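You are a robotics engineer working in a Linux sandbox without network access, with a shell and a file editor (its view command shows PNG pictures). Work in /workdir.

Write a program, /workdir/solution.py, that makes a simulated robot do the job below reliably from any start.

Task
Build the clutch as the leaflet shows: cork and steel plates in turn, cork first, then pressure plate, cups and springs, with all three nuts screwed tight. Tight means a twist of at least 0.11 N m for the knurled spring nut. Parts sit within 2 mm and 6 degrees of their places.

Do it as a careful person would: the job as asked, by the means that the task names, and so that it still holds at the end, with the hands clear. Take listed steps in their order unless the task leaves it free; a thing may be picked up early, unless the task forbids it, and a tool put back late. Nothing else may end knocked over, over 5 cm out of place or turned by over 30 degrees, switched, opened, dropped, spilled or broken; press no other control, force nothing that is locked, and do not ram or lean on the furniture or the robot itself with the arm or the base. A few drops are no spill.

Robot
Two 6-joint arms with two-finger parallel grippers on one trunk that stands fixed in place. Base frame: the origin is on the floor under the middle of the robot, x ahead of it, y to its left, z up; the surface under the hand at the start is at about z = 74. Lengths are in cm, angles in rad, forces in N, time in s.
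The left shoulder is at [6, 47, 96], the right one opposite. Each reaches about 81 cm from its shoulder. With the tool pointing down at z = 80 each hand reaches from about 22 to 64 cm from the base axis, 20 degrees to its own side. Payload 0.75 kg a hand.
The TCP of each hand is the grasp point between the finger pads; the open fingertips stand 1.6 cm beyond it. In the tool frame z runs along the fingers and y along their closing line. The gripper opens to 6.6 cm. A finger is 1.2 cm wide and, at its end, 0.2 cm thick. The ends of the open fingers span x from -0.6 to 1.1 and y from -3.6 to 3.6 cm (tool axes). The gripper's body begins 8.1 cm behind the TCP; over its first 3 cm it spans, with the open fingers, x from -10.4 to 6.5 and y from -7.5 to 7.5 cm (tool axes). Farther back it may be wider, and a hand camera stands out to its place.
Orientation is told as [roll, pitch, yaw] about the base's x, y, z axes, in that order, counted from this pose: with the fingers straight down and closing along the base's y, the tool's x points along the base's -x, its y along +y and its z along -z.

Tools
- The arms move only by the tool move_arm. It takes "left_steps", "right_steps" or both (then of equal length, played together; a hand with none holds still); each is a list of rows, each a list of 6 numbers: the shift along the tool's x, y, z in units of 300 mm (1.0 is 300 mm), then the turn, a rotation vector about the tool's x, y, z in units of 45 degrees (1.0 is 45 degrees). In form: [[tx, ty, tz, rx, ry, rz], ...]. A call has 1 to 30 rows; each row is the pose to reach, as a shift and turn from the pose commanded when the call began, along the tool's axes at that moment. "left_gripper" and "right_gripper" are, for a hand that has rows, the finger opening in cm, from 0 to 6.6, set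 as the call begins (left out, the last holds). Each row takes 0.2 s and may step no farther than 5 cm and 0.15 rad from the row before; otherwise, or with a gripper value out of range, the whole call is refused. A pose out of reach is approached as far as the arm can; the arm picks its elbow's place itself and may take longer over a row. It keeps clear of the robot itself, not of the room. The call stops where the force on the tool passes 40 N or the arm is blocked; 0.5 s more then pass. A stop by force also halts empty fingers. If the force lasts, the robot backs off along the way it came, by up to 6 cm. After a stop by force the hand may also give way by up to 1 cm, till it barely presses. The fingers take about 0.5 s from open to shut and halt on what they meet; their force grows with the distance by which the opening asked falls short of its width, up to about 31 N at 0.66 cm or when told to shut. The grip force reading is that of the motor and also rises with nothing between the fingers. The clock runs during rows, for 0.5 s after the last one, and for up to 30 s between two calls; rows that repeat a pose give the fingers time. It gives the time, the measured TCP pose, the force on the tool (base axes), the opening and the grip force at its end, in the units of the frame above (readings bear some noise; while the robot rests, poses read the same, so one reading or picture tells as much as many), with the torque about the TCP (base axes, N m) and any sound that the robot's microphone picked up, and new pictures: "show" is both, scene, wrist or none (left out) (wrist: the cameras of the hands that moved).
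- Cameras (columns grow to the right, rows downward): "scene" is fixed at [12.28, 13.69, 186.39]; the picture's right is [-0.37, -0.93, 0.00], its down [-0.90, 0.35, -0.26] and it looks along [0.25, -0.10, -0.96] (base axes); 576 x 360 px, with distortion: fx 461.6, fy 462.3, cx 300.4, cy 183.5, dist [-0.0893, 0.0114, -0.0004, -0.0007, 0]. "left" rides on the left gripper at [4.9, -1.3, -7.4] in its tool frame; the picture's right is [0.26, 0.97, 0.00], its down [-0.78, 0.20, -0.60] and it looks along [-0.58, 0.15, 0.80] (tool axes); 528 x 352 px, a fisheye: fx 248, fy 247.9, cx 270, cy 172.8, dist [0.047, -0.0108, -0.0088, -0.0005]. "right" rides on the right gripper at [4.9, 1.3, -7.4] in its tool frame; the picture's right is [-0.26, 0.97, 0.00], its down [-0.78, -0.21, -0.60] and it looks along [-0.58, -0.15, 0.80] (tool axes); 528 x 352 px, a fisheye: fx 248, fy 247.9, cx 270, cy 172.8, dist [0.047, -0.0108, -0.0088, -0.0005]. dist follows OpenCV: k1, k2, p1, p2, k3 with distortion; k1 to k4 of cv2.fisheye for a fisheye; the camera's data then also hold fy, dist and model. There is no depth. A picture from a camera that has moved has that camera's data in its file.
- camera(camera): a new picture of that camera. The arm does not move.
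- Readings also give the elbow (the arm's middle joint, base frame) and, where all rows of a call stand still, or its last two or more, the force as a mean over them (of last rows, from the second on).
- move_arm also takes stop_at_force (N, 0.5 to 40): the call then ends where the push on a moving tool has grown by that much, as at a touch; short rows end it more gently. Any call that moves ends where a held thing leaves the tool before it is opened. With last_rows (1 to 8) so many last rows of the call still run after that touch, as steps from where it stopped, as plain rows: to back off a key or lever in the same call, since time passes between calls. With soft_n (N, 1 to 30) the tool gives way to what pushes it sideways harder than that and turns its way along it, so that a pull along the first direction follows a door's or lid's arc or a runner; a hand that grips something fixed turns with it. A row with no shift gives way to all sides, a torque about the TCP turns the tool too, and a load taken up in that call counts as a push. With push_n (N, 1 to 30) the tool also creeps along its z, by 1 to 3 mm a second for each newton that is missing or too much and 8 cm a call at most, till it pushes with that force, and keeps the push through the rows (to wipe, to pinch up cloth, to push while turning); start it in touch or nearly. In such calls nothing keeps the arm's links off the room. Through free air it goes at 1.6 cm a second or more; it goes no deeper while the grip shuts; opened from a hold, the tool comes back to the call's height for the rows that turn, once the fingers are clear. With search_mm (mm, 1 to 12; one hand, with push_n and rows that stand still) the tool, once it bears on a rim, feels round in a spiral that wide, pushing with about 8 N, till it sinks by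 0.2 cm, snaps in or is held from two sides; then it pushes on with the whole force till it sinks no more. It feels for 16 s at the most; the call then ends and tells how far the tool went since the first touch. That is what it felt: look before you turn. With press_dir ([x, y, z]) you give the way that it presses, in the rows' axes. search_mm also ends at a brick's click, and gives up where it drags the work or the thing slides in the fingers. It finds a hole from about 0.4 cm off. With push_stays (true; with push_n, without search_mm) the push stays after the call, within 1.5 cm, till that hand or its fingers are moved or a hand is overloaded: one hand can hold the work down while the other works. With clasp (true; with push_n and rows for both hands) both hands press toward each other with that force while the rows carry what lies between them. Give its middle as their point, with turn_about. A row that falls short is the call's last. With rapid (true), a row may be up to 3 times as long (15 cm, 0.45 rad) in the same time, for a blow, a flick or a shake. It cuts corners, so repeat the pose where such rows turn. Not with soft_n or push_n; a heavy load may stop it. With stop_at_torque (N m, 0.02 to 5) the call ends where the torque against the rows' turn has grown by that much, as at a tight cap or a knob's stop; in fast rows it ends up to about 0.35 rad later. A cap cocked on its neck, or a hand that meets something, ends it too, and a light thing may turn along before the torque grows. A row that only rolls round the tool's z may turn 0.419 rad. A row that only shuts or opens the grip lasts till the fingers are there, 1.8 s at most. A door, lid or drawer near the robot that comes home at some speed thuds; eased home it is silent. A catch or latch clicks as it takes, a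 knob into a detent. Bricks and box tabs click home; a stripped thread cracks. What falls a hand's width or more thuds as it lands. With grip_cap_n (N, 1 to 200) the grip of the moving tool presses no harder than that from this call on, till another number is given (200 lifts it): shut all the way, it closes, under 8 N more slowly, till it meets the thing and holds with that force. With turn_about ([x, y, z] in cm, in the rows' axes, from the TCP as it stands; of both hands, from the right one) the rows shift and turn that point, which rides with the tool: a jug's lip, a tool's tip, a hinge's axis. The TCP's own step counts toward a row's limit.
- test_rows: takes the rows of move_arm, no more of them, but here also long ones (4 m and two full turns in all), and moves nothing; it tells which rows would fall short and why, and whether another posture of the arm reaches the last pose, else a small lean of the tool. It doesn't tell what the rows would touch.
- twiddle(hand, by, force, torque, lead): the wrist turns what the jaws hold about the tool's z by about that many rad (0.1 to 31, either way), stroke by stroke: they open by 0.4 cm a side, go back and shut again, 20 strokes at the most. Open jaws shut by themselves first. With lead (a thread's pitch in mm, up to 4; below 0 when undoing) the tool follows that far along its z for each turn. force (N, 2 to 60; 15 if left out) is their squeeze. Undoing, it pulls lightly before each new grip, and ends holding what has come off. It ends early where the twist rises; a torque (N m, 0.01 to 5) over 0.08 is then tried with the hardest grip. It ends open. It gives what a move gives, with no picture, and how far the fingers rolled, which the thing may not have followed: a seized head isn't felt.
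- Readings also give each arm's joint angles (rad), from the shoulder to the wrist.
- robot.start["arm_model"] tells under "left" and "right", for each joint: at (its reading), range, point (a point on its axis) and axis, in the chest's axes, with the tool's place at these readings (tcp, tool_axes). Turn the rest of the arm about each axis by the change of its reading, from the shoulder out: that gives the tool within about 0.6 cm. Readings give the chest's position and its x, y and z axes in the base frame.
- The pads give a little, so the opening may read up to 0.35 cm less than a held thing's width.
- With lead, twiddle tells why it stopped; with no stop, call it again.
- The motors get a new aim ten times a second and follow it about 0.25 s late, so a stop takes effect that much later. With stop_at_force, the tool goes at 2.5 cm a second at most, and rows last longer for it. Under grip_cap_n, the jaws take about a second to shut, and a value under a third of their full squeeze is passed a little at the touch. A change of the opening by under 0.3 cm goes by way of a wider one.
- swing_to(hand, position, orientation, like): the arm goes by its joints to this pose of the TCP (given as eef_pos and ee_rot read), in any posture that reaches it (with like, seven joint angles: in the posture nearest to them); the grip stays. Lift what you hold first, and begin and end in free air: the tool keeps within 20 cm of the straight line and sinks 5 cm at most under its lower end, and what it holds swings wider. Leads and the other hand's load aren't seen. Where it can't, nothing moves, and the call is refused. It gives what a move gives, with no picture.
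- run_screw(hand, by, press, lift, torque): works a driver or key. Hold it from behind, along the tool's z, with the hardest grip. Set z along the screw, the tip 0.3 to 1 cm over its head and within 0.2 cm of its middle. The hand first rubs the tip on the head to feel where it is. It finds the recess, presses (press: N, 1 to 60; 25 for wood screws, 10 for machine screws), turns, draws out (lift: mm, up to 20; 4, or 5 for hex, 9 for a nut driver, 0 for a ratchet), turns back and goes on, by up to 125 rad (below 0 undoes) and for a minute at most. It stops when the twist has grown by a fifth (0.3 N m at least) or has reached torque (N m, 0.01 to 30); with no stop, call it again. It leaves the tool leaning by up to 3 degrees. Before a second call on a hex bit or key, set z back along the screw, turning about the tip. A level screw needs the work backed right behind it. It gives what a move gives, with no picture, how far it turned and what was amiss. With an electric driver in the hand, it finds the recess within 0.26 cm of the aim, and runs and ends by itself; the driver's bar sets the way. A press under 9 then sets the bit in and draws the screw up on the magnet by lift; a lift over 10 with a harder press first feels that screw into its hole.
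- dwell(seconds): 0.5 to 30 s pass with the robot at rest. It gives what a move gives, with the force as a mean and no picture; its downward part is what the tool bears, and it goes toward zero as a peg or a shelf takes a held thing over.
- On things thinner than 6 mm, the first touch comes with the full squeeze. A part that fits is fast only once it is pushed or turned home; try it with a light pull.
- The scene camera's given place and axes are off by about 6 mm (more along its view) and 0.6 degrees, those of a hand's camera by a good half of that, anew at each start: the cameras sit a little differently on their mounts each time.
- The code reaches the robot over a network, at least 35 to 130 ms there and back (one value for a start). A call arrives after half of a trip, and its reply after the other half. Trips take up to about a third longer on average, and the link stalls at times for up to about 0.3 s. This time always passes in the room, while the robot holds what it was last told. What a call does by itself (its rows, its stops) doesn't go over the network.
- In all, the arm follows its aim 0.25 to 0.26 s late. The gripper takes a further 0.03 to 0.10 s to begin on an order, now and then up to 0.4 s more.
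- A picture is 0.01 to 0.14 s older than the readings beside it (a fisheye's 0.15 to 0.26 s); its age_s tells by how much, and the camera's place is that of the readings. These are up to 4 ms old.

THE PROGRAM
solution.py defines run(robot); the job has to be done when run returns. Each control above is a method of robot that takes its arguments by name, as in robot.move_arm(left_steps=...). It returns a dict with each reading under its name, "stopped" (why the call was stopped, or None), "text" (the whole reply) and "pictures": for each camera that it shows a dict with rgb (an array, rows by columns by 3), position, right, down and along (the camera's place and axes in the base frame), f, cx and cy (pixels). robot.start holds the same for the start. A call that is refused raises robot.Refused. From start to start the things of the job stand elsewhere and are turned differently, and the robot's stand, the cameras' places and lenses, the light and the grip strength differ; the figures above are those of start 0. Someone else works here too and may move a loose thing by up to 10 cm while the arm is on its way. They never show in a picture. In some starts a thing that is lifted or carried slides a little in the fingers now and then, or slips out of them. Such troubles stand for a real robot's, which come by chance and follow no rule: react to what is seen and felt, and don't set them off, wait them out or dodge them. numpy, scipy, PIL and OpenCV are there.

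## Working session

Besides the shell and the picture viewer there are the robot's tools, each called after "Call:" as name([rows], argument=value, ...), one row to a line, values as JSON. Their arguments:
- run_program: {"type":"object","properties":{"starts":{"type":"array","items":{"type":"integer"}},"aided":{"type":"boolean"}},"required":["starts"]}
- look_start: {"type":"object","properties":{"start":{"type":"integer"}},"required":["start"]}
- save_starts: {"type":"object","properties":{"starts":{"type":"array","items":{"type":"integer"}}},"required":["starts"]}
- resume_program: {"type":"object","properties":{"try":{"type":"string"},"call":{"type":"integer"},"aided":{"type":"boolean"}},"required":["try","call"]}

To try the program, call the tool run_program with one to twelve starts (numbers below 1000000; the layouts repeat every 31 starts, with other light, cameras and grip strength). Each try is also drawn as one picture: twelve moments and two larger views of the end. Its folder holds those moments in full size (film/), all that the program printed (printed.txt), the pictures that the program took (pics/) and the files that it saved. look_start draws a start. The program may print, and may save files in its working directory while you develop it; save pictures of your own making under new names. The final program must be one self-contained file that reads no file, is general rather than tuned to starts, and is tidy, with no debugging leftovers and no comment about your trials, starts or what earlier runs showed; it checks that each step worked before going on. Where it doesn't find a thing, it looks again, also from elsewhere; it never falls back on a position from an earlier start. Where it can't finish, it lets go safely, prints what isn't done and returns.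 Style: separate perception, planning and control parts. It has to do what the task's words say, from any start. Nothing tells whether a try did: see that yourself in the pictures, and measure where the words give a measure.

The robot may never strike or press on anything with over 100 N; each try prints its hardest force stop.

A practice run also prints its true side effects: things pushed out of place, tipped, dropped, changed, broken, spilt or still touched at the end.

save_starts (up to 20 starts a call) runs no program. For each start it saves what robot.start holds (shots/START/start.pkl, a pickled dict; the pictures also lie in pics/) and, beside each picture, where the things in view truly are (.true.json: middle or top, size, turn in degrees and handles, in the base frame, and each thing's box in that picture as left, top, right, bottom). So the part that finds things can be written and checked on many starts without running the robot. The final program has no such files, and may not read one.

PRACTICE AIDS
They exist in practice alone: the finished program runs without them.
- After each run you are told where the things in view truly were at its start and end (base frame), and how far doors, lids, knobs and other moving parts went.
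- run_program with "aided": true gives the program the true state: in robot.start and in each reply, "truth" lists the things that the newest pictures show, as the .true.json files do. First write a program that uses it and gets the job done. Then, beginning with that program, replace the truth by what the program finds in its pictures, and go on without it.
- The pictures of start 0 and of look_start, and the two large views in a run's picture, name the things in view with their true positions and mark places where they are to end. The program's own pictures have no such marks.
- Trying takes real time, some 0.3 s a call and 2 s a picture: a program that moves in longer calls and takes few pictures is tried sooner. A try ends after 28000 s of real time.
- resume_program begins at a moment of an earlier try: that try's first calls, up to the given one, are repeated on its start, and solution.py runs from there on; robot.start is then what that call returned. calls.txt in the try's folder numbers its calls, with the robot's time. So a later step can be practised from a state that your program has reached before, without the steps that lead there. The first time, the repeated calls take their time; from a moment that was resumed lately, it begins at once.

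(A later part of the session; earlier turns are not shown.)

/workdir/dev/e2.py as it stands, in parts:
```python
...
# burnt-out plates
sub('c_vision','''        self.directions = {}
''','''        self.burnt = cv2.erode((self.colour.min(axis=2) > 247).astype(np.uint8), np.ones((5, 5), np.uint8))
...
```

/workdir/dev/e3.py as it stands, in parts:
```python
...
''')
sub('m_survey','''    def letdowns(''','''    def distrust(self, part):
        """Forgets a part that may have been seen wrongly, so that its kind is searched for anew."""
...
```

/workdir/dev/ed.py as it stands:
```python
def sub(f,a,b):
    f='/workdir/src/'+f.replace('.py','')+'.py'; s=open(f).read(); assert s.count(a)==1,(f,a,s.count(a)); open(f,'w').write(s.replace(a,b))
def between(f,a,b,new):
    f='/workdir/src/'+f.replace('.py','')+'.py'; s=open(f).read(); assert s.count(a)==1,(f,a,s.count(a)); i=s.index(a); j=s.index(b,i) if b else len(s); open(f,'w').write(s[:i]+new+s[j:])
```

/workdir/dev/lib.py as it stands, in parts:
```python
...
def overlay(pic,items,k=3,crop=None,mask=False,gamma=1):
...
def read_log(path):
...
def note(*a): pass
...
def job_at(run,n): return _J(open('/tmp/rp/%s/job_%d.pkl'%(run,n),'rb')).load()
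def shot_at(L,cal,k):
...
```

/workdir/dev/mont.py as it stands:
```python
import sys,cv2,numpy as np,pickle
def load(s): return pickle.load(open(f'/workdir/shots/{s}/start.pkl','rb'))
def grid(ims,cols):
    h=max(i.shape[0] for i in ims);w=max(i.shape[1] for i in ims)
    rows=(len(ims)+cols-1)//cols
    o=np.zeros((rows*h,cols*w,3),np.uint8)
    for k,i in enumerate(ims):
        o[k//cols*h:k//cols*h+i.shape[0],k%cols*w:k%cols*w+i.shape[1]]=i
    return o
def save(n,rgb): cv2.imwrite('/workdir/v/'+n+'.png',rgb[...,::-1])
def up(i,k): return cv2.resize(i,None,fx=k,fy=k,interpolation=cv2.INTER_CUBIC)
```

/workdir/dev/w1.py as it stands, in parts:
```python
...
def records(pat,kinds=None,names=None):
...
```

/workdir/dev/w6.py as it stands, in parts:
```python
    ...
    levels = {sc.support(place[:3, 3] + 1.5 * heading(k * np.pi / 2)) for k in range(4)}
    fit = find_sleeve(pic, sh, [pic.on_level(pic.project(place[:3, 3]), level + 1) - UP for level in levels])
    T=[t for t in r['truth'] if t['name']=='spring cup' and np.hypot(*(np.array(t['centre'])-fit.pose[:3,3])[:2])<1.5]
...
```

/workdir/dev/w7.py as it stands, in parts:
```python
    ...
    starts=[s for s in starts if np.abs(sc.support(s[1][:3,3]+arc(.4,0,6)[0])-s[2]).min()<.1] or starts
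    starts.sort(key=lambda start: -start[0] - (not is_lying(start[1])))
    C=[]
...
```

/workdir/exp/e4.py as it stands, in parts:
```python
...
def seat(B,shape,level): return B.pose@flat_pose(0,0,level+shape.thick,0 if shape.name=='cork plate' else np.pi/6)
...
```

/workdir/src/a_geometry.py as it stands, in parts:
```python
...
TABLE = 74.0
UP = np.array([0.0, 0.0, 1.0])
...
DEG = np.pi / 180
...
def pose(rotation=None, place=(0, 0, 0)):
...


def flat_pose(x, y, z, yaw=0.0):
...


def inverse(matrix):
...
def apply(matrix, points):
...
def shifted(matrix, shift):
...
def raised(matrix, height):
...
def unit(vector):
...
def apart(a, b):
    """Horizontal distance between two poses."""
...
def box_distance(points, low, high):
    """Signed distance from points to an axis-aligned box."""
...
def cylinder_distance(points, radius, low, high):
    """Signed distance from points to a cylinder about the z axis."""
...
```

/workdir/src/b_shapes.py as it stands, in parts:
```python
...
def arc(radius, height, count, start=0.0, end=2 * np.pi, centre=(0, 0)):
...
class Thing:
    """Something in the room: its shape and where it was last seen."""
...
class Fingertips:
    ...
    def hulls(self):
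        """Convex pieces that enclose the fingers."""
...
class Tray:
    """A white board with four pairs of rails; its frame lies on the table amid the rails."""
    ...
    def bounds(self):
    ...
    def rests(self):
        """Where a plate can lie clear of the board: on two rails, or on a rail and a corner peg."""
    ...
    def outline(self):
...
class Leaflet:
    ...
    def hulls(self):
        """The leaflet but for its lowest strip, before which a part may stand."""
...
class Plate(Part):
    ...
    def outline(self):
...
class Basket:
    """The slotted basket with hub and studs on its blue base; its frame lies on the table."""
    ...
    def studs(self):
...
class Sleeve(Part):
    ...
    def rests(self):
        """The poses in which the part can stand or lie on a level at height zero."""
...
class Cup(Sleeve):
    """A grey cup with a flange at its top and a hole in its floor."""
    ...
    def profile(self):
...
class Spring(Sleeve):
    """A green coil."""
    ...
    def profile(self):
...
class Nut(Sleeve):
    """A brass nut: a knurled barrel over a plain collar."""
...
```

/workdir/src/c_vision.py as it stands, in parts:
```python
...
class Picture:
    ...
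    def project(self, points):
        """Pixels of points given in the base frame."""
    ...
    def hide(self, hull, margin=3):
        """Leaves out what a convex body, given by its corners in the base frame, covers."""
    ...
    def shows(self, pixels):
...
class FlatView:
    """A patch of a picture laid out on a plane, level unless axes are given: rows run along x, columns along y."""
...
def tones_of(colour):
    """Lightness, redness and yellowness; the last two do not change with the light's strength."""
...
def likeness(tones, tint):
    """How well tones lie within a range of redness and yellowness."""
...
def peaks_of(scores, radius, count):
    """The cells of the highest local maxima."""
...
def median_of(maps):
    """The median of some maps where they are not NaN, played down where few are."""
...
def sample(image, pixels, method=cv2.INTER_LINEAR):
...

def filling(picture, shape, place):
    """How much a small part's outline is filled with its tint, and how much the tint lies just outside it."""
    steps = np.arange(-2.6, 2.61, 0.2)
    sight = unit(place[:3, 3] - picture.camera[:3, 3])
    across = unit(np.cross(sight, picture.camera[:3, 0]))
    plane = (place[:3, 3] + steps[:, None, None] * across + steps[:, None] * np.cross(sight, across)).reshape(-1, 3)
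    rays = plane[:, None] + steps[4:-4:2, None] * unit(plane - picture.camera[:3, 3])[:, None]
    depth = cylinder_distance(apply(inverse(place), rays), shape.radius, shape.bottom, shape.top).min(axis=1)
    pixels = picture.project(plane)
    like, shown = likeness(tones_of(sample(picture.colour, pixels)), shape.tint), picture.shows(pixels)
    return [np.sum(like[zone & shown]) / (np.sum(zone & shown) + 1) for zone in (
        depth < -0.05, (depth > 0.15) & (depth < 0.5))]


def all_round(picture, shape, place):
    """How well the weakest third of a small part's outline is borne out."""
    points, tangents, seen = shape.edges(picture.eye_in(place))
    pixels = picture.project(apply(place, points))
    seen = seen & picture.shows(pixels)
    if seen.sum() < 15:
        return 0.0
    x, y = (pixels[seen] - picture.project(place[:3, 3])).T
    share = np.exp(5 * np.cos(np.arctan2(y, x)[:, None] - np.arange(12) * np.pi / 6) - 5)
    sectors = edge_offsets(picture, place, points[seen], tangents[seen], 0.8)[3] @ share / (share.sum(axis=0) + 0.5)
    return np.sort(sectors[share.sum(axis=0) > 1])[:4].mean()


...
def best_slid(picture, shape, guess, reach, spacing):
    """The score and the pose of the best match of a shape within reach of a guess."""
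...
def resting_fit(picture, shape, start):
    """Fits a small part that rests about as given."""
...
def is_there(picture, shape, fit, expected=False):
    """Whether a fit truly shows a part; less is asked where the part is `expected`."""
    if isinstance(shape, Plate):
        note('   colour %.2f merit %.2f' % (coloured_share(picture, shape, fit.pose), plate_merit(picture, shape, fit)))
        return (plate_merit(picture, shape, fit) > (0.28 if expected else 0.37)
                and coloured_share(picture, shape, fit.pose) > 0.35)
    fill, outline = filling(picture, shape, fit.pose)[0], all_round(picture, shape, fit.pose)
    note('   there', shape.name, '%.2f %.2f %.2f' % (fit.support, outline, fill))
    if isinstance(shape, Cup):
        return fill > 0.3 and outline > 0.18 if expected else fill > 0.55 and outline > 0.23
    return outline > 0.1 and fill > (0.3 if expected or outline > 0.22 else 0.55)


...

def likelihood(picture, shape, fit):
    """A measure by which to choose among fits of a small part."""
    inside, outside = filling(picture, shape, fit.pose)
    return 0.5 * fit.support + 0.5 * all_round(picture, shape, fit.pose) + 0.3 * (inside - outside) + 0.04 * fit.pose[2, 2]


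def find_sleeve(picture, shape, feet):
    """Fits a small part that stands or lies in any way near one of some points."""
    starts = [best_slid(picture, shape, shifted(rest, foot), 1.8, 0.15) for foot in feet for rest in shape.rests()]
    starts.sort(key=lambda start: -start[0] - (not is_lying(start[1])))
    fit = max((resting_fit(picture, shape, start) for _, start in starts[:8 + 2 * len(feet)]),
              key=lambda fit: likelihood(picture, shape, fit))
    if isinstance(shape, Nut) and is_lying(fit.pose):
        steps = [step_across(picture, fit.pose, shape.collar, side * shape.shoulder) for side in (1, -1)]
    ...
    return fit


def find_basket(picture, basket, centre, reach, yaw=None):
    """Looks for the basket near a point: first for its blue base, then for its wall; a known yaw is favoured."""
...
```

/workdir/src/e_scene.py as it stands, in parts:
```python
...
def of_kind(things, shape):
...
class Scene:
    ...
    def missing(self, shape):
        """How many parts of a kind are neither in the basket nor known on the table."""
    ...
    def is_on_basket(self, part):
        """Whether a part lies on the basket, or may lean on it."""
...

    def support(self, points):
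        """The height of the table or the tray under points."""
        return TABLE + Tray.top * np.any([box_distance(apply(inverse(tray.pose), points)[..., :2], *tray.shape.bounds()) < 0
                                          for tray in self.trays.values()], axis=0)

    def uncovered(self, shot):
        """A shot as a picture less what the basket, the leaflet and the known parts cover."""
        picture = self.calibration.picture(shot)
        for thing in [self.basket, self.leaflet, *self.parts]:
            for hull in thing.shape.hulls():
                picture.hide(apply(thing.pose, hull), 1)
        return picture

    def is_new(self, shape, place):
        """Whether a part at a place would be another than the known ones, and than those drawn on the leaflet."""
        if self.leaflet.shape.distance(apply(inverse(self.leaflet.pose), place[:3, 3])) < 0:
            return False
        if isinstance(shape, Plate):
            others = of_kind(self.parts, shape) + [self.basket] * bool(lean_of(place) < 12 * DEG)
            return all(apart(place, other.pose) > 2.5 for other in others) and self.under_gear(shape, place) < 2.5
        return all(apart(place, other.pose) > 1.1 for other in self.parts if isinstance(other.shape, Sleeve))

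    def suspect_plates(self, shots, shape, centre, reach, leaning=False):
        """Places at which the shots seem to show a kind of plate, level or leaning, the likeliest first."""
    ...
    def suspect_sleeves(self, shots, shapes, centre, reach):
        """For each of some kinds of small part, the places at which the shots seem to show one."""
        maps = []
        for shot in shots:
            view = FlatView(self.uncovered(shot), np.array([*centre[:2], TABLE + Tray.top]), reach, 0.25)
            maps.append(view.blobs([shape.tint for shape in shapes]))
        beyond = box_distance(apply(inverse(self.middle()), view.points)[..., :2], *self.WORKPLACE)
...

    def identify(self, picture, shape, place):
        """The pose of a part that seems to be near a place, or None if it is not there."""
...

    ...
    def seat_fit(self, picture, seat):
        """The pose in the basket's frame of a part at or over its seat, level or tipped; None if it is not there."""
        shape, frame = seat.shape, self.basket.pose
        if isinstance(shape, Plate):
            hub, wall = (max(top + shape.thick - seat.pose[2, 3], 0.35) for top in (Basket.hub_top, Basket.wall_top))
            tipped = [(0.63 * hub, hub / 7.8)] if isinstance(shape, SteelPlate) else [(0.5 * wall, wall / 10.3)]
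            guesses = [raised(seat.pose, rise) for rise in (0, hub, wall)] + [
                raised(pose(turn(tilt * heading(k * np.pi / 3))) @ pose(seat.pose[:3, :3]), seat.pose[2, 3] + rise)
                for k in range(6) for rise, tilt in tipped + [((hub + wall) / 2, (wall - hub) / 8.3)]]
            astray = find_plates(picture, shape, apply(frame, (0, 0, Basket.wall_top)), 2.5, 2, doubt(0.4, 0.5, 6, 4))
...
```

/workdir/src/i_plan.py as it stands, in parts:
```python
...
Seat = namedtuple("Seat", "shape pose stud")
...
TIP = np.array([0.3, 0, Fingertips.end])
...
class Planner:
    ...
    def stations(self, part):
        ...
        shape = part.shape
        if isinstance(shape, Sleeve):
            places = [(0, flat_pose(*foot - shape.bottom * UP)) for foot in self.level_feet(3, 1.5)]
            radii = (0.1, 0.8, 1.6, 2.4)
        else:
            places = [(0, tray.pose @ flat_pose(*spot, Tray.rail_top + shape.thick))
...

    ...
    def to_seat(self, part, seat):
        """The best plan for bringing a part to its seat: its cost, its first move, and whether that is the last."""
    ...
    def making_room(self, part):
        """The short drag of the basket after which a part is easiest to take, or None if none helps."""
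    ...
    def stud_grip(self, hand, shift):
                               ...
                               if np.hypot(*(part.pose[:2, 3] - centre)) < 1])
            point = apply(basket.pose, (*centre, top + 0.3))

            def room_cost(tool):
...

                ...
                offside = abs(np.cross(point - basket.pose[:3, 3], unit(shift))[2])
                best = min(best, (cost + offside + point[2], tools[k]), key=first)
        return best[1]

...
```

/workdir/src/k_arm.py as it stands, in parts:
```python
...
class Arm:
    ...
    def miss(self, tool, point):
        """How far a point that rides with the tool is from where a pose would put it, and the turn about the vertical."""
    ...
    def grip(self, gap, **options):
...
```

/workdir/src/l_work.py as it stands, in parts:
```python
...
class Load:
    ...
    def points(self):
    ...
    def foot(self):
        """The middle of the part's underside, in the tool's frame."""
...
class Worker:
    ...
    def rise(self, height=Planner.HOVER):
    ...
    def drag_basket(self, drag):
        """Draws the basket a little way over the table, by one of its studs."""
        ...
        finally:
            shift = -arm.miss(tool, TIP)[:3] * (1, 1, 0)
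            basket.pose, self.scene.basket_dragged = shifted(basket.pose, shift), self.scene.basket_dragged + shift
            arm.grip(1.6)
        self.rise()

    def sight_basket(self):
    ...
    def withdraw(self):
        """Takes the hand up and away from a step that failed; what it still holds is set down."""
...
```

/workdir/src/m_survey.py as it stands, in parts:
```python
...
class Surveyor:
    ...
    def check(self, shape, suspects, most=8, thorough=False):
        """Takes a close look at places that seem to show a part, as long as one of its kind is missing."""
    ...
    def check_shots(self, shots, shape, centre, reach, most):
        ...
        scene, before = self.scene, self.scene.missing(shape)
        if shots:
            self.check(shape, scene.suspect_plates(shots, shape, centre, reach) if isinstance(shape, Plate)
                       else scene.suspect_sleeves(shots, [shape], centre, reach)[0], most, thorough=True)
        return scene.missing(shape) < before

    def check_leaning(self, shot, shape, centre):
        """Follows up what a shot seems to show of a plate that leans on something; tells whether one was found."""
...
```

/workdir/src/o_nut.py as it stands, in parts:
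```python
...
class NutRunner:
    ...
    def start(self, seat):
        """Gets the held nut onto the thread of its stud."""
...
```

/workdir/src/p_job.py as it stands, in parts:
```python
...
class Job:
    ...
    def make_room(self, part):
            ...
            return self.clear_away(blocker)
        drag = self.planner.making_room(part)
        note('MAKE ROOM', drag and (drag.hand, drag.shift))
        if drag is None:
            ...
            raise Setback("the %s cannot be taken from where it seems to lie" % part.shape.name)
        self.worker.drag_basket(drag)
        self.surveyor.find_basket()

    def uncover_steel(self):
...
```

View /workdir/v/a.png

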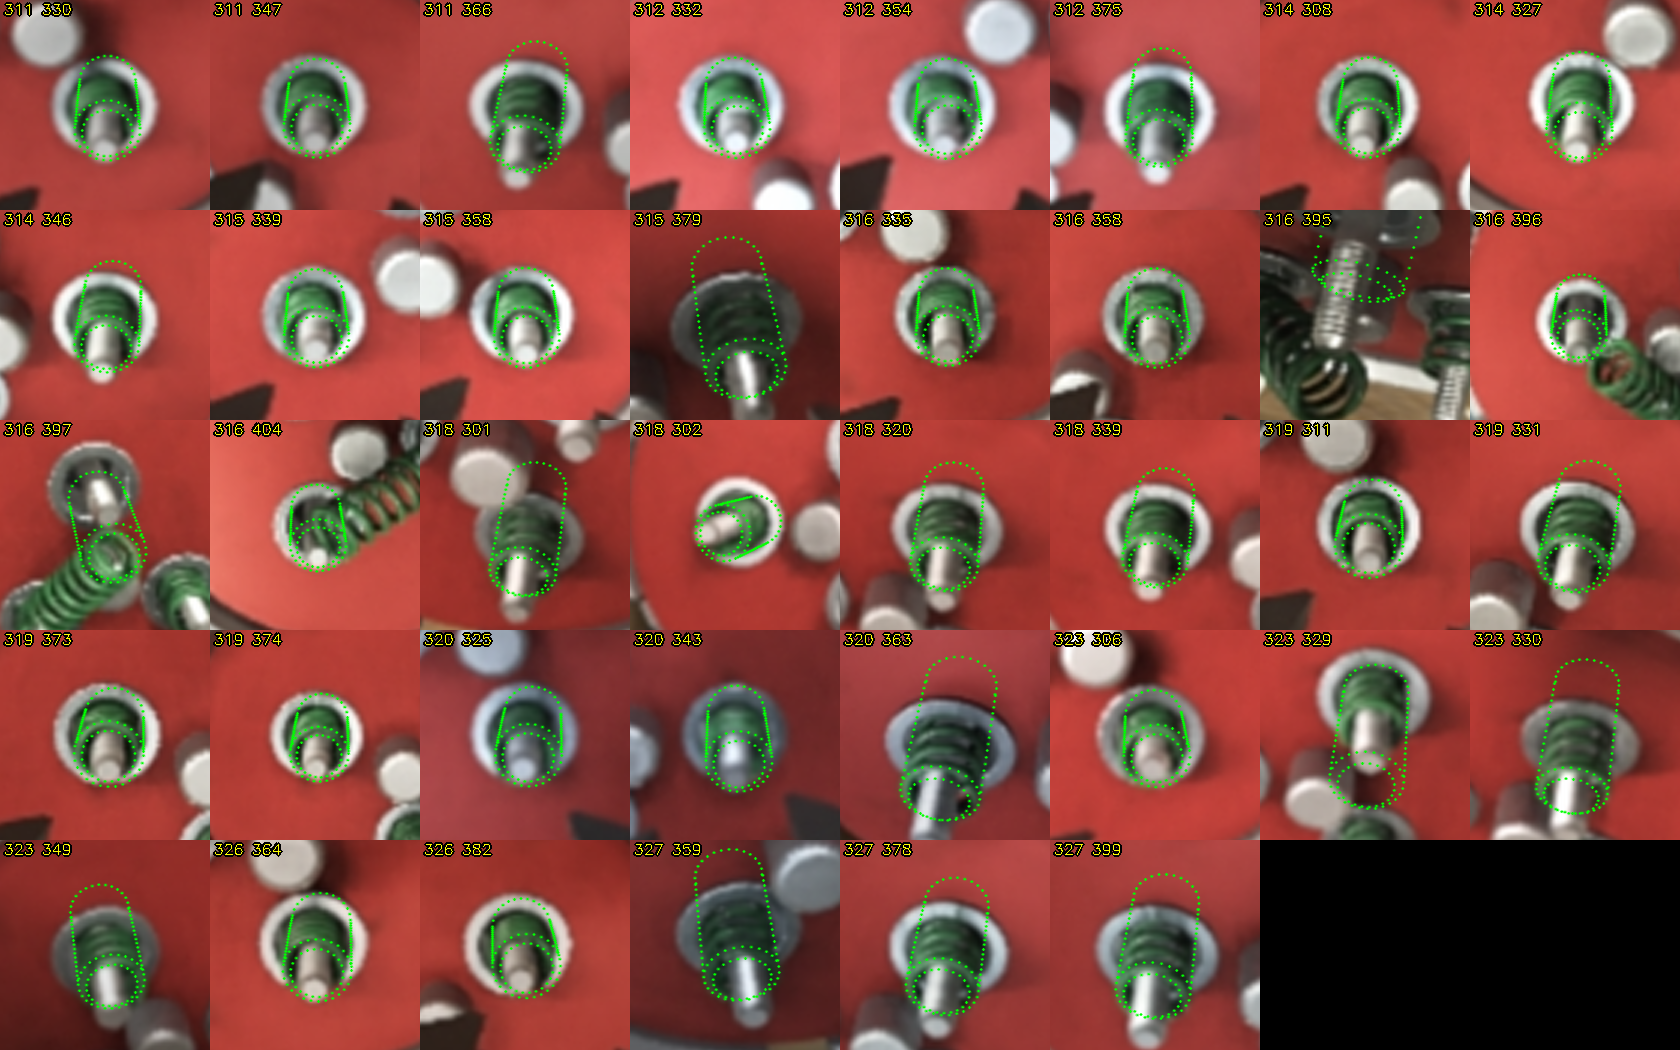

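```bash
cd /workdir/dev; cat > e1.py <<'E'
from ed import *
between('c_vision','def filling(','def all_round(','''def silhouette(picture, shape, place):
    """The tones in and round a small part's outline, how far outside it each lies, and in which direction."""
    across, along = (rows.ravel() for rows in np.meshgrid(*[np.arange(-2.52, 2.53, 0.18)] * 2))
    sight = unit(place[:3, 3] - picture.camera[:3, 3])
    axis = unit(np.cross(sight, picture.camera[:3, 0]))
    plane = place[:3, 3] + across[:, None] * axis + along[:, None] * np.cross(sight, axis)
    rays = apply(inverse(place), plane[:, None] + np.arange(-1.8, 1.81, 0.4)[:, None] * unit(plane - picture.camera[:3, 3])[:, None])
    depth = np.min([cylinder_distance(rays, *barrel) for barrel in shape.profile()[0]], axis=(0, 2))
    pixels = picture.project(plane)
    shown = picture.shows(pixels)
    return tones_of(sample(picture.colour, pixels))[shown], depth[shown], np.arctan2(along, across)[shown]


def sector_shares(bearings):
    """How much each of some directions belongs to each of twelve sectors."""
    return np.exp(5 * np.cos(bearings[:, None] - np.arange(12) * np.pi / 6) - 5)


def filling(picture, shape, place):
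    """How much a small part's outline is filled with its tint, and how much the tint lies just outside it."""
    tones, depth, _ = silhouette(picture, shape, place)
    like = likeness(tones, shape.tint)
    return [np.sum(like[zone]) / (np.sum(zone) + 1) for zone in (depth < -0.05, (depth > 0.15) & (depth < 0.5))]


def standing_out(picture, shape, place):
    """How much the tones change across the weakest third of a small part's outline."""
    tones, depth, bearings = silhouette(picture, shape, place)
    zones = [sector_shares(bearings).T * ((depth > low) & (depth < high)) for low, high in ((-0.55, -0.02), (0.08, 0.45))]
    seen = np.min([zone.sum(axis=1) for zone in zones], axis=0) > 1
    inside, outside = (zone[seen] @ tones / zone[seen].sum(axis=1, keepdims=True) for zone in zones)
    return np.sort(np.linalg.norm(inside - outside, axis=1))[:4].mean() if seen.sum() > 4 else 0.0


''')
sub('c_vision','''    share = np.exp(5 * np.cos(np.arctan2(y, x)[:, None] - np.arange(12) * np.pi / 6) - 5)
''','''    share = sector_shares(np.arctan2(y, x))
''')
sub('c_vision','''        return fill > 0.3 and outline > 0.18 if expected else fill > 0.55 and outline > 0.23
''','''        needed = np.interp(standing_out(picture, shape, fit.pose), (0.06, 0.12), (0.25, 0.14))
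        note('   stands out %.2f' % standing_out(picture, shape, fit.pose))
        return fill > 0.3 and outline > needed - 0.06 if expected else fill > 0.55 and outline > needed
''')
sub('c_vision','''    if isinstance(shape, Sleeve):
        note('   fill %.2f' % filling(picture, shape, fit.pose)[0])
        return filling(picture, shape, fit.pose)[0] > (0.45 if isinstance(shape, Nut) else 0.36)
''','''    if isinstance(shape, Nut):
        note('   fill %.2f' % filling(picture, shape, fit.pose)[0])
        return filling(picture, shape, fit.pose)[0] > 0.45
''')
sub('c_vision','''def likelihood(''','''def coils_round(picture, shape, place):
    """Whether a spring's tint shows all round the upper coils of a spring at a place."""
    pixels = picture.project(apply(place, np.array([arc(0.55, height, 24)[0] for height in np.arange(0.6, shape.top, 0.15)])))
    tinted = picture.shows(pixels) & (likeness(tones_of(sample(picture.colour, pixels)), shape.tint) > 0.85)
    sectors = np.sort(tinted.reshape(len(tinted), 8, -1).mean(axis=(0, 2)))
    note('   coils %.2f %.2f' % (sectors.mean(), sectors[:3].mean()))
    return sectors.mean() > 0.4 and sectors[:3].mean() > 0.08


def likelihood(''')
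between('c_vision','def find_sleeve(','    starts.sort(','''def find_sleeve(picture, shape, feet, support):
    """Fits a small part that stands or lies in any way near one of some points, on the level that `support` gives."""
    starts = [(*best_slid(picture, shape, shifted(rest, foot), 1.8, 0.15), foot[2]) for foot in feet for rest in shape.rests()]
    starts = [start for start in starts if np.abs(support(start[1][:3, 3] + arc(0.4, 0, 6)[0]) - start[2]).min() < 0.1] or starts
''')
sub('c_vision','(resting_fit(picture, shape, start) for _, start in starts[:8 + 2 * len(feet)])','(resting_fit(picture, shape, start[1]) for start in starts[:8 + 2 * len(feet)])')
sub('e_scene','''                                               for level in levels])''','''                                               for level in levels], self.support)''')
sub('e_scene','''        shape, frame = seat.shape, self.basket.pose
        if isinstance(shape, Plate):
''','''        shape, frame = seat.shape, self.basket.pose
        if isinstance(shape, Spring):
            places = [raised(seat.pose, rise) for rise in (0, Cup.length - Cup.floor)]
            seated, hanging = (coils_round(picture, shape, frame @ place) for place in places)
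            return places[int(hanging)] if seated else None
        if isinstance(shape, Plate):
''')
between('e_scene','    def support(','    def is_new(','''    def support(self, points):
        """The height of the table, the tray or the built-in pressure plate under points."""
        heights = TABLE + Tray.top * np.any([box_distance(apply(inverse(tray.pose), points)[..., :2], *tray.shape.bounds()) < 0
                                             for tray in self.trays.values()], axis=0)
        if self.basket is None or not of_kind(self.basket.shape.mounted, PressurePlate):
            return heights
        on_lid = np.linalg.norm((points - self.basket.pose[:3, 3])[..., :2], axis=-1) < Basket.wall_inner
        return np.where(on_lid, TABLE + self.basket.shape.level, heights)[()]

    def uncovered(self, shot, things):
        """A shot as a picture less what some things cover."""
        picture = self.calibration.picture(shot)
        for thing in things:
            for hull in thing.shape.hulls():
                picture.hide(apply(thing.pose, hull), 1)
        return picture

    def mounted_sleeves(self):
        return [Thing(part.shape, self.basket.pose @ part.pose) for part in self.basket.shape.mounted if isinstance(part.shape, Sleeve)]

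''')
sub('e_scene','''        return all(apart(place, other.pose) > 1.1 for other in self.parts if isinstance(other.shape, Sleeve))
''','''        others = [part for part in self.parts if isinstance(part.shape, Sleeve)] + of_kind(self.mounted_sleeves(), shape)
        return all(apart(place, other.pose) > 1.1 for other in others)
''')
sub('e_scene','''            view = FlatView(self.uncovered(shot), np.array([*centre[:2], TABLE + Tray.top]), reach, 0.25)
''','''            picture = self.uncovered(shot, [self.basket, self.leaflet, *self.parts])
            view = FlatView(picture, np.array([*centre[:2], TABLE + Tray.top]), reach, 0.25)
''')
sub('e_scene','''    def identify(''','''    def suspects_on_lid(self, shots, shape):
        """The places on the built-in pressure plate at which the shots seem to show a loose small part of a kind."""
        centre, maps = apply(self.basket.pose, (self.basket.shape.level + 0.8) * UP), []
        for shot in shots:
            picture = self.calibration.picture(shot)
            view = FlatView(picture, centre, Basket.wall_outer, 0.25)
            like = view.free * (likeness(tones_of(view.colour), shape.tint) > 0.85)
            maps.append(cv2.GaussianBlur(like, (0, 0), 0.45 / view.pitch))
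        scores = np.mean(maps, axis=0)
        return [(scores[cell], flat_pose(*view.points[cell])) for cell in peaks_of(scores, 5, 8)
                if scores[cell] > 0.25 and np.linalg.norm(view.points[cell] - centre) < Basket.wall_inner - 0.3]

    def identify(''')
# the drag
sub('l_work','''            shift = -arm.miss(tool, TIP)[:3] * (1, 1, 0)
            basket.pose, self.scene.basket_dragged = shifted(basket.pose, shift), self.scene.basket_dragged + shift
            arm.grip(1.6)
        self.rise()
''','''            basket.pose = shifted(basket.pose, -arm.miss(tool, TIP)[:3] * (1, 1, 0))
            arm.grip(1.6)
''')
sub('p_job','''        self.worker.drag_basket(drag)
        self.surveyor.find_basket()
''','''        before = self.scene.basket.pose
        try:
            self.worker.drag_basket(drag)
        finally:
            self.worker.withdraw()
            self.surveyor.find_basket()
            self.scene.basket_dragged += (self.scene.basket.pose - before)[:3, 3] * (1, 1, 0)
''')
sub('i_plan','''            point = apply(basket.pose, (*centre, top + 0.3))
''','''            point = apply(basket.pose, (*centre, top + 0.45))
''')
sub('i_plan','best = min(best, (cost + offside + point[2], tools[k]), key=first)','best = min(best, (cost + offside + 3 * point[2], tools[k]), key=first)')
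E
python3 e1.py; cat > w2.py <<'E'
from w1 import *
import lib
for r in records('031_*',['seat_fit'],['spring']):
    pic,sc=r['pic'],r['sc'];B=sc.basket.pose;o=[]
    lib.note=lambda *a:o.append(a[0])
    res=sc.seat_fit(pic,Seat(Spring(),flat_pose(*r['guess'][:2,3],6.15),0))
    print(r['run'][-3:],r['n'],None if res is None else res[2,3].round(2),*o)
E
python3 w2.py; python3 w6.py 2>&1 | tail -3
```

```text
311 330 6.15    coils 0.73 0.28    coils 0.06 0.00
311 347 6.15    coils 0.74 0.31    coils 0.12 0.00
311 366 6.15    coils 0.71 0.31    coils 0.00 0.00
312 332 6.15    coils 0.76 0.37    coils 0.12 0.00
312 354 6.15    coils 0.74 0.30    coils 0.10 0.00
312 375 6.15    coils 0.72 0.26    coils 0.01 0.00
314 308 6.15    coils 0.74 0.31    coils 0.08 0.00
314 327 6.15    coils 0.74 0.33    coils 0.03 0.00
314 346 6.15    coils 0.72 0.26    coils 0.01 0.00
315 339 6.15    coils 0.76 0.35    coils 0.12 0.00
315 358 6.15    coils 0.77 0.39    coils 0.15 0.00
315 379 6.15    coils 0.73 0.37    coils 0.00 0.00
316 335 6.15    coils 0.76 0.37    coils 0.11 0.00
316 358 6.15    coils 0.77 0.39    coils 0.15 0.00
316 395 None    coils 0.00 0.00    coils 0.38 0.11
316 396 None    coils 0.06 0.00    coils 0.15 0.00
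316 397 None    coils 0.00 0.00    coils 0.22 0.00
316 404 None    coils 0.47 0.00    coils 0.22 0.00
318 301 6.15    coils 0.66 0.24    coils 0.00 0.00
318 302 6.15    coils 0.76 0.39    coils 0.12 0.00
318 320 6.15    coils 0.66 0.20    coils 0.05 0.00
318 339 6.15    coils 0.68 0.19    coils 0.00 0.00
319 311 6.15    coils 0.74 0.31    coils 0.12 0.00
319 331 6.15    coils 0.71 0.30    coils 0.06 0.00
319 373 6.15    coils 0.75 0.33    coils 0.19 0.00
319 374 6.15    coils 0.74 0.31    coils 0.10 0.00
320 325 6.15    coils 0.76 0.37    coils 0.19 0.00
320 343 6.15    coils 0.83 0.54    coils 0.15 0.00
320 363 6.15    coils 0.71 0.33    coils 0.00 0.00
323 306 6.15    coils 0.72 0.26    coils 0.19 0.00
323 329 6.15    coils 0.67 0.17    coils 0.00 0.00
323 330 6.15    coils 0.56 0.19    coils 0.21 0.00
323 349 6.15    coils 0.73 0.33    coils 0.01 0.00
326 364 6.15    coils 0.74 0.31    coils 0.07 0.00
326 382 6.15    coils 0.72 0.26    coils 0.10 0.00
327 359 6.15    coils 0.70 0.28    coils 0.00 0.00
327 378 6.15    coils 0.74 0.31    coils 0.15 0.00
327 399 6.15    coils 0.73 0.35    coils 0.00 0.00
  File "/workdir/dev/w6.py", line 29, in <module>
    fit = find_sleeve(pic, sh, [pic.on_level(pic.project(place[:3, 3]), level + 1) - UP for level in levels])
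TypeError: find_sleeve() missing 1 required positional argument: 'support'
```

```bash
cd /workdir/dev; cat > e1.py <<'E'
from ed import *
between('e_scene','    def support(','    def is_new(','''    def lid_is_on(self):
        """Whether the pressure plate is built in."""
        return self.basket is not None and bool(of_kind(self.basket.shape.mounted, PressurePlate))

    def support(self, points):
        """The height of the table, the tray or the built-in pressure plate under points."""
        heights = TABLE + Tray.top * np.any([box_distance(apply(inverse(tray.pose), points)[..., :2], *tray.shape.bounds()) < 0
                                             for tray in self.trays.values()], axis=0)
        if not self.lid_is_on():
            return heights
        inside = np.linalg.norm((points - self.basket.pose[:3, 3])[..., :2], axis=-1) < Basket.wall_inner
        return heights + inside * (TABLE + self.basket.shape.level - heights)

    def off_posts(self, points):
        """How far points lie beside the nearest of the basket's studs and its middle, where the knob stands."""
        posts = np.r_[self.basket.shape.studs(), [(0, 0)]]
        return np.linalg.norm(apply(inverse(self.basket.pose), points)[..., None, :2] - posts, axis=-1).min(axis=-1)

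    def uncovered(self, shot):
        """A shot as a picture less what the basket, the leaflet and the known parts cover."""
        picture = self.calibration.picture(shot)
        for thing in [self.basket, self.leaflet, *self.parts]:
            for hull in thing.shape.hulls():
                picture.hide(apply(thing.pose, hull), 1)
        return picture

''')
sub('e_scene','''        others = [part for part in self.parts if isinstance(part.shape, Sleeve)] + of_kind(self.mounted_sleeves(), shape)
        return all(apart(place, other.pose) > 1.1 for other in others)
''','''        return self.off_posts(place[:3, 3]) > 0.8 and all(
            apart(place, other.pose) > 1.1 for other in self.parts if isinstance(other.shape, Sleeve))
''')
sub('e_scene','''"""Whether a part at a place would be another than the known ones, and than those drawn on the leaflet."""''','''"""Whether a part at a place would be another than the known, the built-in and those drawn on the leaflet."""''')
sub('e_scene','''            picture = self.uncovered(shot, [self.basket, self.leaflet, *self.parts])
            view = FlatView(picture, np.array([*centre[:2], TABLE + Tray.top]), reach, 0.25)
''','''            view = FlatView(self.uncovered(shot), np.array([*centre[:2], TABLE + Tray.top]), reach, 0.25)
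''')
between('e_scene','    def suspects_on_lid(','    def identify(','''    def suspects_on_lid(self, shots, shape):
        """The places on the built-in pressure plate at which the shots seem to show a loose small part of a kind."""
        if not self.lid_is_on():
            return []
        centre, maps = apply(self.basket.pose, (self.basket.shape.level + 0.6) * UP), []
        for shot in shots:
            view = FlatView(self.calibration.picture(shot), centre, Basket.wall_outer, 0.25)
            maps.append(np.where(view.clear, likeness(tones_of(view.colour), shape.tint) > 0.85, np.nan))
        bare = (self.off_posts(view.points) > 1.25) & (np.linalg.norm(view.points - centre, axis=-1) < Basket.wall_inner - 0.4)
        scores = 0.4 * cv2.GaussianBlur(bare * median_of(np.array(maps)), (0, 0), 0.45 / view.pitch)
        return [(scores[cell], flat_pose(*view.points[cell])) for cell in peaks_of(scores, 5, 3) if scores[cell] > 0.07]

''')
between('m_survey','''        if shots:
            self.check(''','''        return scene.missing(shape) < before

    def check_leaning''','''        if shots and isinstance(shape, Plate):
            self.check(shape, scene.suspect_plates(shots, shape, centre, reach), most)
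        elif shots:
            suspects = scene.suspect_sleeves(shots, [shape], centre, reach)[0] + scene.suspects_on_lid(shots, shape)
            self.check(shape, suspects, most, thorough=True)
''')
sub('p_job','''        drag = self.planner.making_room(part)
''','''        drag = None if self.scene.is_on_basket(part) else self.planner.making_room(part)
''')
E
python3 e1.py; cat > w9.py <<'E'
from lib import *
import lib
L=read_log('031_start316');job=job_at('031_start316',403);sc=job.scene;cal=sc.calibration
print([m.shape.name for m in sc.basket.shape.mounted][7:])
ims=[]
for k in (396,397,404):
    sh=shot_at(L,cal,k);pic=cal.picture(sh)
    for shape in (Spring(),Cup(),Nut()):
        S=sc.suspects_on_lid([sh],shape);print(k,shape.name,[(round(float(s),2),p[:3,3].round(1)) for s,p in S])
    S=sc.suspects_on_lid([sh],Spring())
    lib.note=print
    P=sc.identify(pic,Spring(),S[0][1]);print([ (t['centre'],t['tilt']) for t in L[k][2]['truth'] if t['name']=='clutch spring'])
    ims.append(overlay(pic,[(Spring(),P if P is not None else S[0][1])],4,(120,120)))
    if P is not None:
        part=Thing(Spring(),P);sc.parts.append(part);pl=job.planner;plan=pl.to_seat(part,job.open_seats[0]);print(plan.cost,plan.last,plan.move.hand,plan.move.hold and plan.move.hold.lean/DEG);sc.parts.remove(part)
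save('a',grid(ims,3))
E
python3 w9.py
```

```text
['pressure plate', 'spring cup', 'spring cup', 'spring cup', 'spring', 'spring']
396 spring [(0.1, array([47.5, 17.4, 81. ]))]
396 spring cup []
396 nut []
identify spring [48.01 18.33 80.94] yaw 44.3 lean 90.0 0.22 100 
   there spring 0.22 0.19 0.87
[([45.5, 20.8, 80.2], 0), ([46.9, 18.2, 82.3], 59), ([48.7, 19.0, 80.2], 0)]
3.50767946154688 True left -48.0
397 spring []
397 spring cup []
397 nut []Traceback (most recent call last):
  File "/workdir/dev/w9.py", line 12, in <module>
    P=sc.identify(pic,Spring(),S[0][1]);print([ (t['centre'],t['tilt']) for t in L[k][2]['truth'] if t['name']=='clutch spring'])
                               ~^^^
IndexError: list index out of range
```

View /workdir/v/a.png

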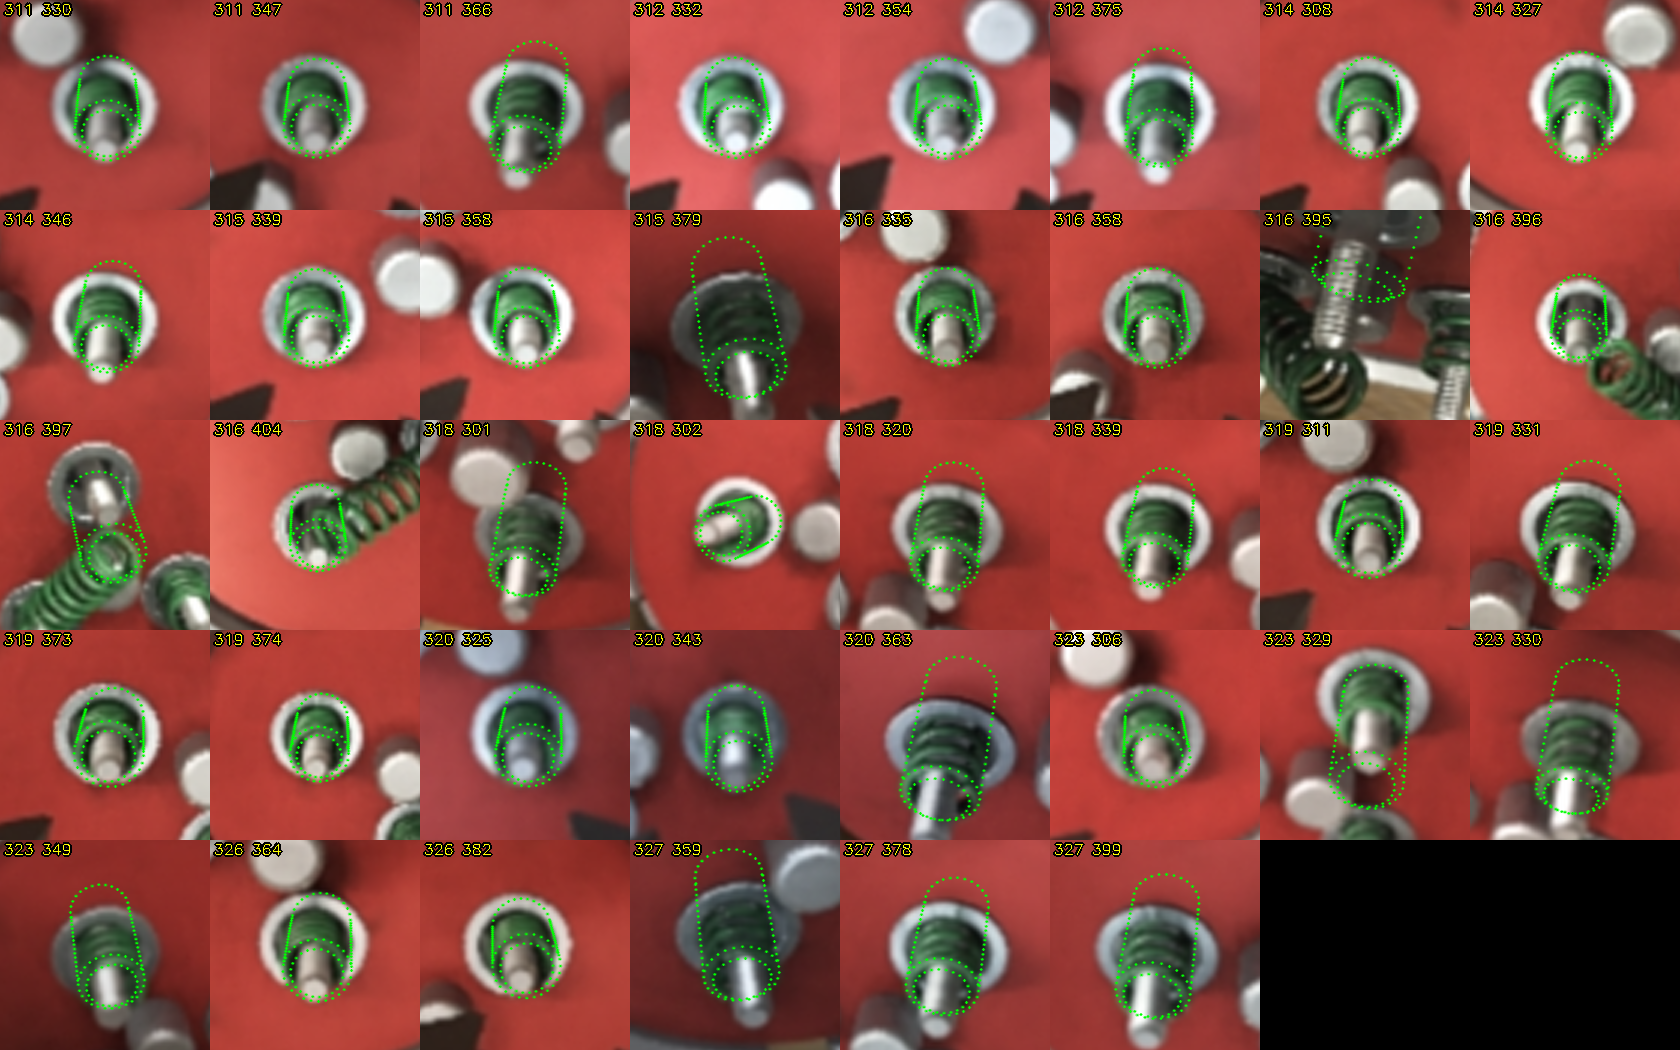

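```bash
cd /workdir/dev; cat > e1.py <<'E'
from ed import *
between('e_scene','    def uncovered(','    def is_new(','''    def uncovered(self, shot, things):
        """A shot as a picture less what some things cover."""
        picture = self.calibration.picture(shot)
        for thing in things:
            for hull in thing.shape.hulls():
                picture.hide(apply(thing.pose, hull), 1)
        return picture

''')
sub('e_scene','''            view = FlatView(self.uncovered(shot), np.array([*centre[:2], TABLE + Tray.top]), reach, 0.25)
''','''            picture = self.uncovered(shot, [self.basket, self.leaflet, *self.parts])
            view = FlatView(picture, np.array([*centre[:2], TABLE + Tray.top]), reach, 0.25)
''')
between('e_scene','    def suspects_on_lid(','    def identify(','''    def suspects_on_lid(self, shots, shape):
        """The places on the built-in pressure plate at which the shots seem to show a loose small part of a kind."""
        if not self.lid_is_on():
            return []
        basket, maps = self.basket, []
        centre = apply(basket.pose, (basket.shape.level + 0.7) * UP)
        alike = [Thing(shape, basket.pose @ part.pose) for part in of_kind(basket.shape.mounted, shape)]
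        for shot in shots:
            view = FlatView(self.uncovered(shot, alike), centre, Basket.wall_outer, 0.25)
            maps.append(np.where(view.clear, likeness(tones_of(view.colour), shape.tint) > 0.85, np.nan))
        inside = np.linalg.norm(view.points - centre, axis=-1) < Basket.wall_inner - 0.4
        scores = 0.4 * cv2.GaussianBlur(inside * median_of(np.array(maps)), (0, 0), 0.45 / view.pitch)
        return [(scores[cell], flat_pose(*view.points[cell])) for cell in peaks_of(scores, 5, 6)
                if scores[cell] > 0.07 and self.off_posts(view.points[cell]) > 0.8]

''')
E
python3 e1.py; python3 w9.py
```

```text
['pressure plate', 'spring cup', 'spring cup', 'spring cup', 'spring', 'spring']
396 spring [(0.1, array([47.2, 17.4, 81.1]))]
396 spring cup []
396 nut []
identify spring [47.91 18.3  81.02] yaw 44.1 lean 90.1 0.31 100 
   there spring 0.31 0.23 0.87
[([45.5, 20.8, 80.2], 0), ([46.9, 18.2, 82.3], 59), ([48.7, 19.0, 80.2], 0)]
3.410104829812952 True left 48.0
397 spring []
397 spring cup []
397 nut []Traceback (most recent call last):
  File "/workdir/dev/w9.py", line 12, in <module>
    P=sc.identify(pic,Spring(),S[0][1]);print([ (t['centre'],t['tilt']) for t in L[k][2]['truth'] if t['name']=='clutch spring'])
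                               ~^^^
IndexError: list index out of range
```

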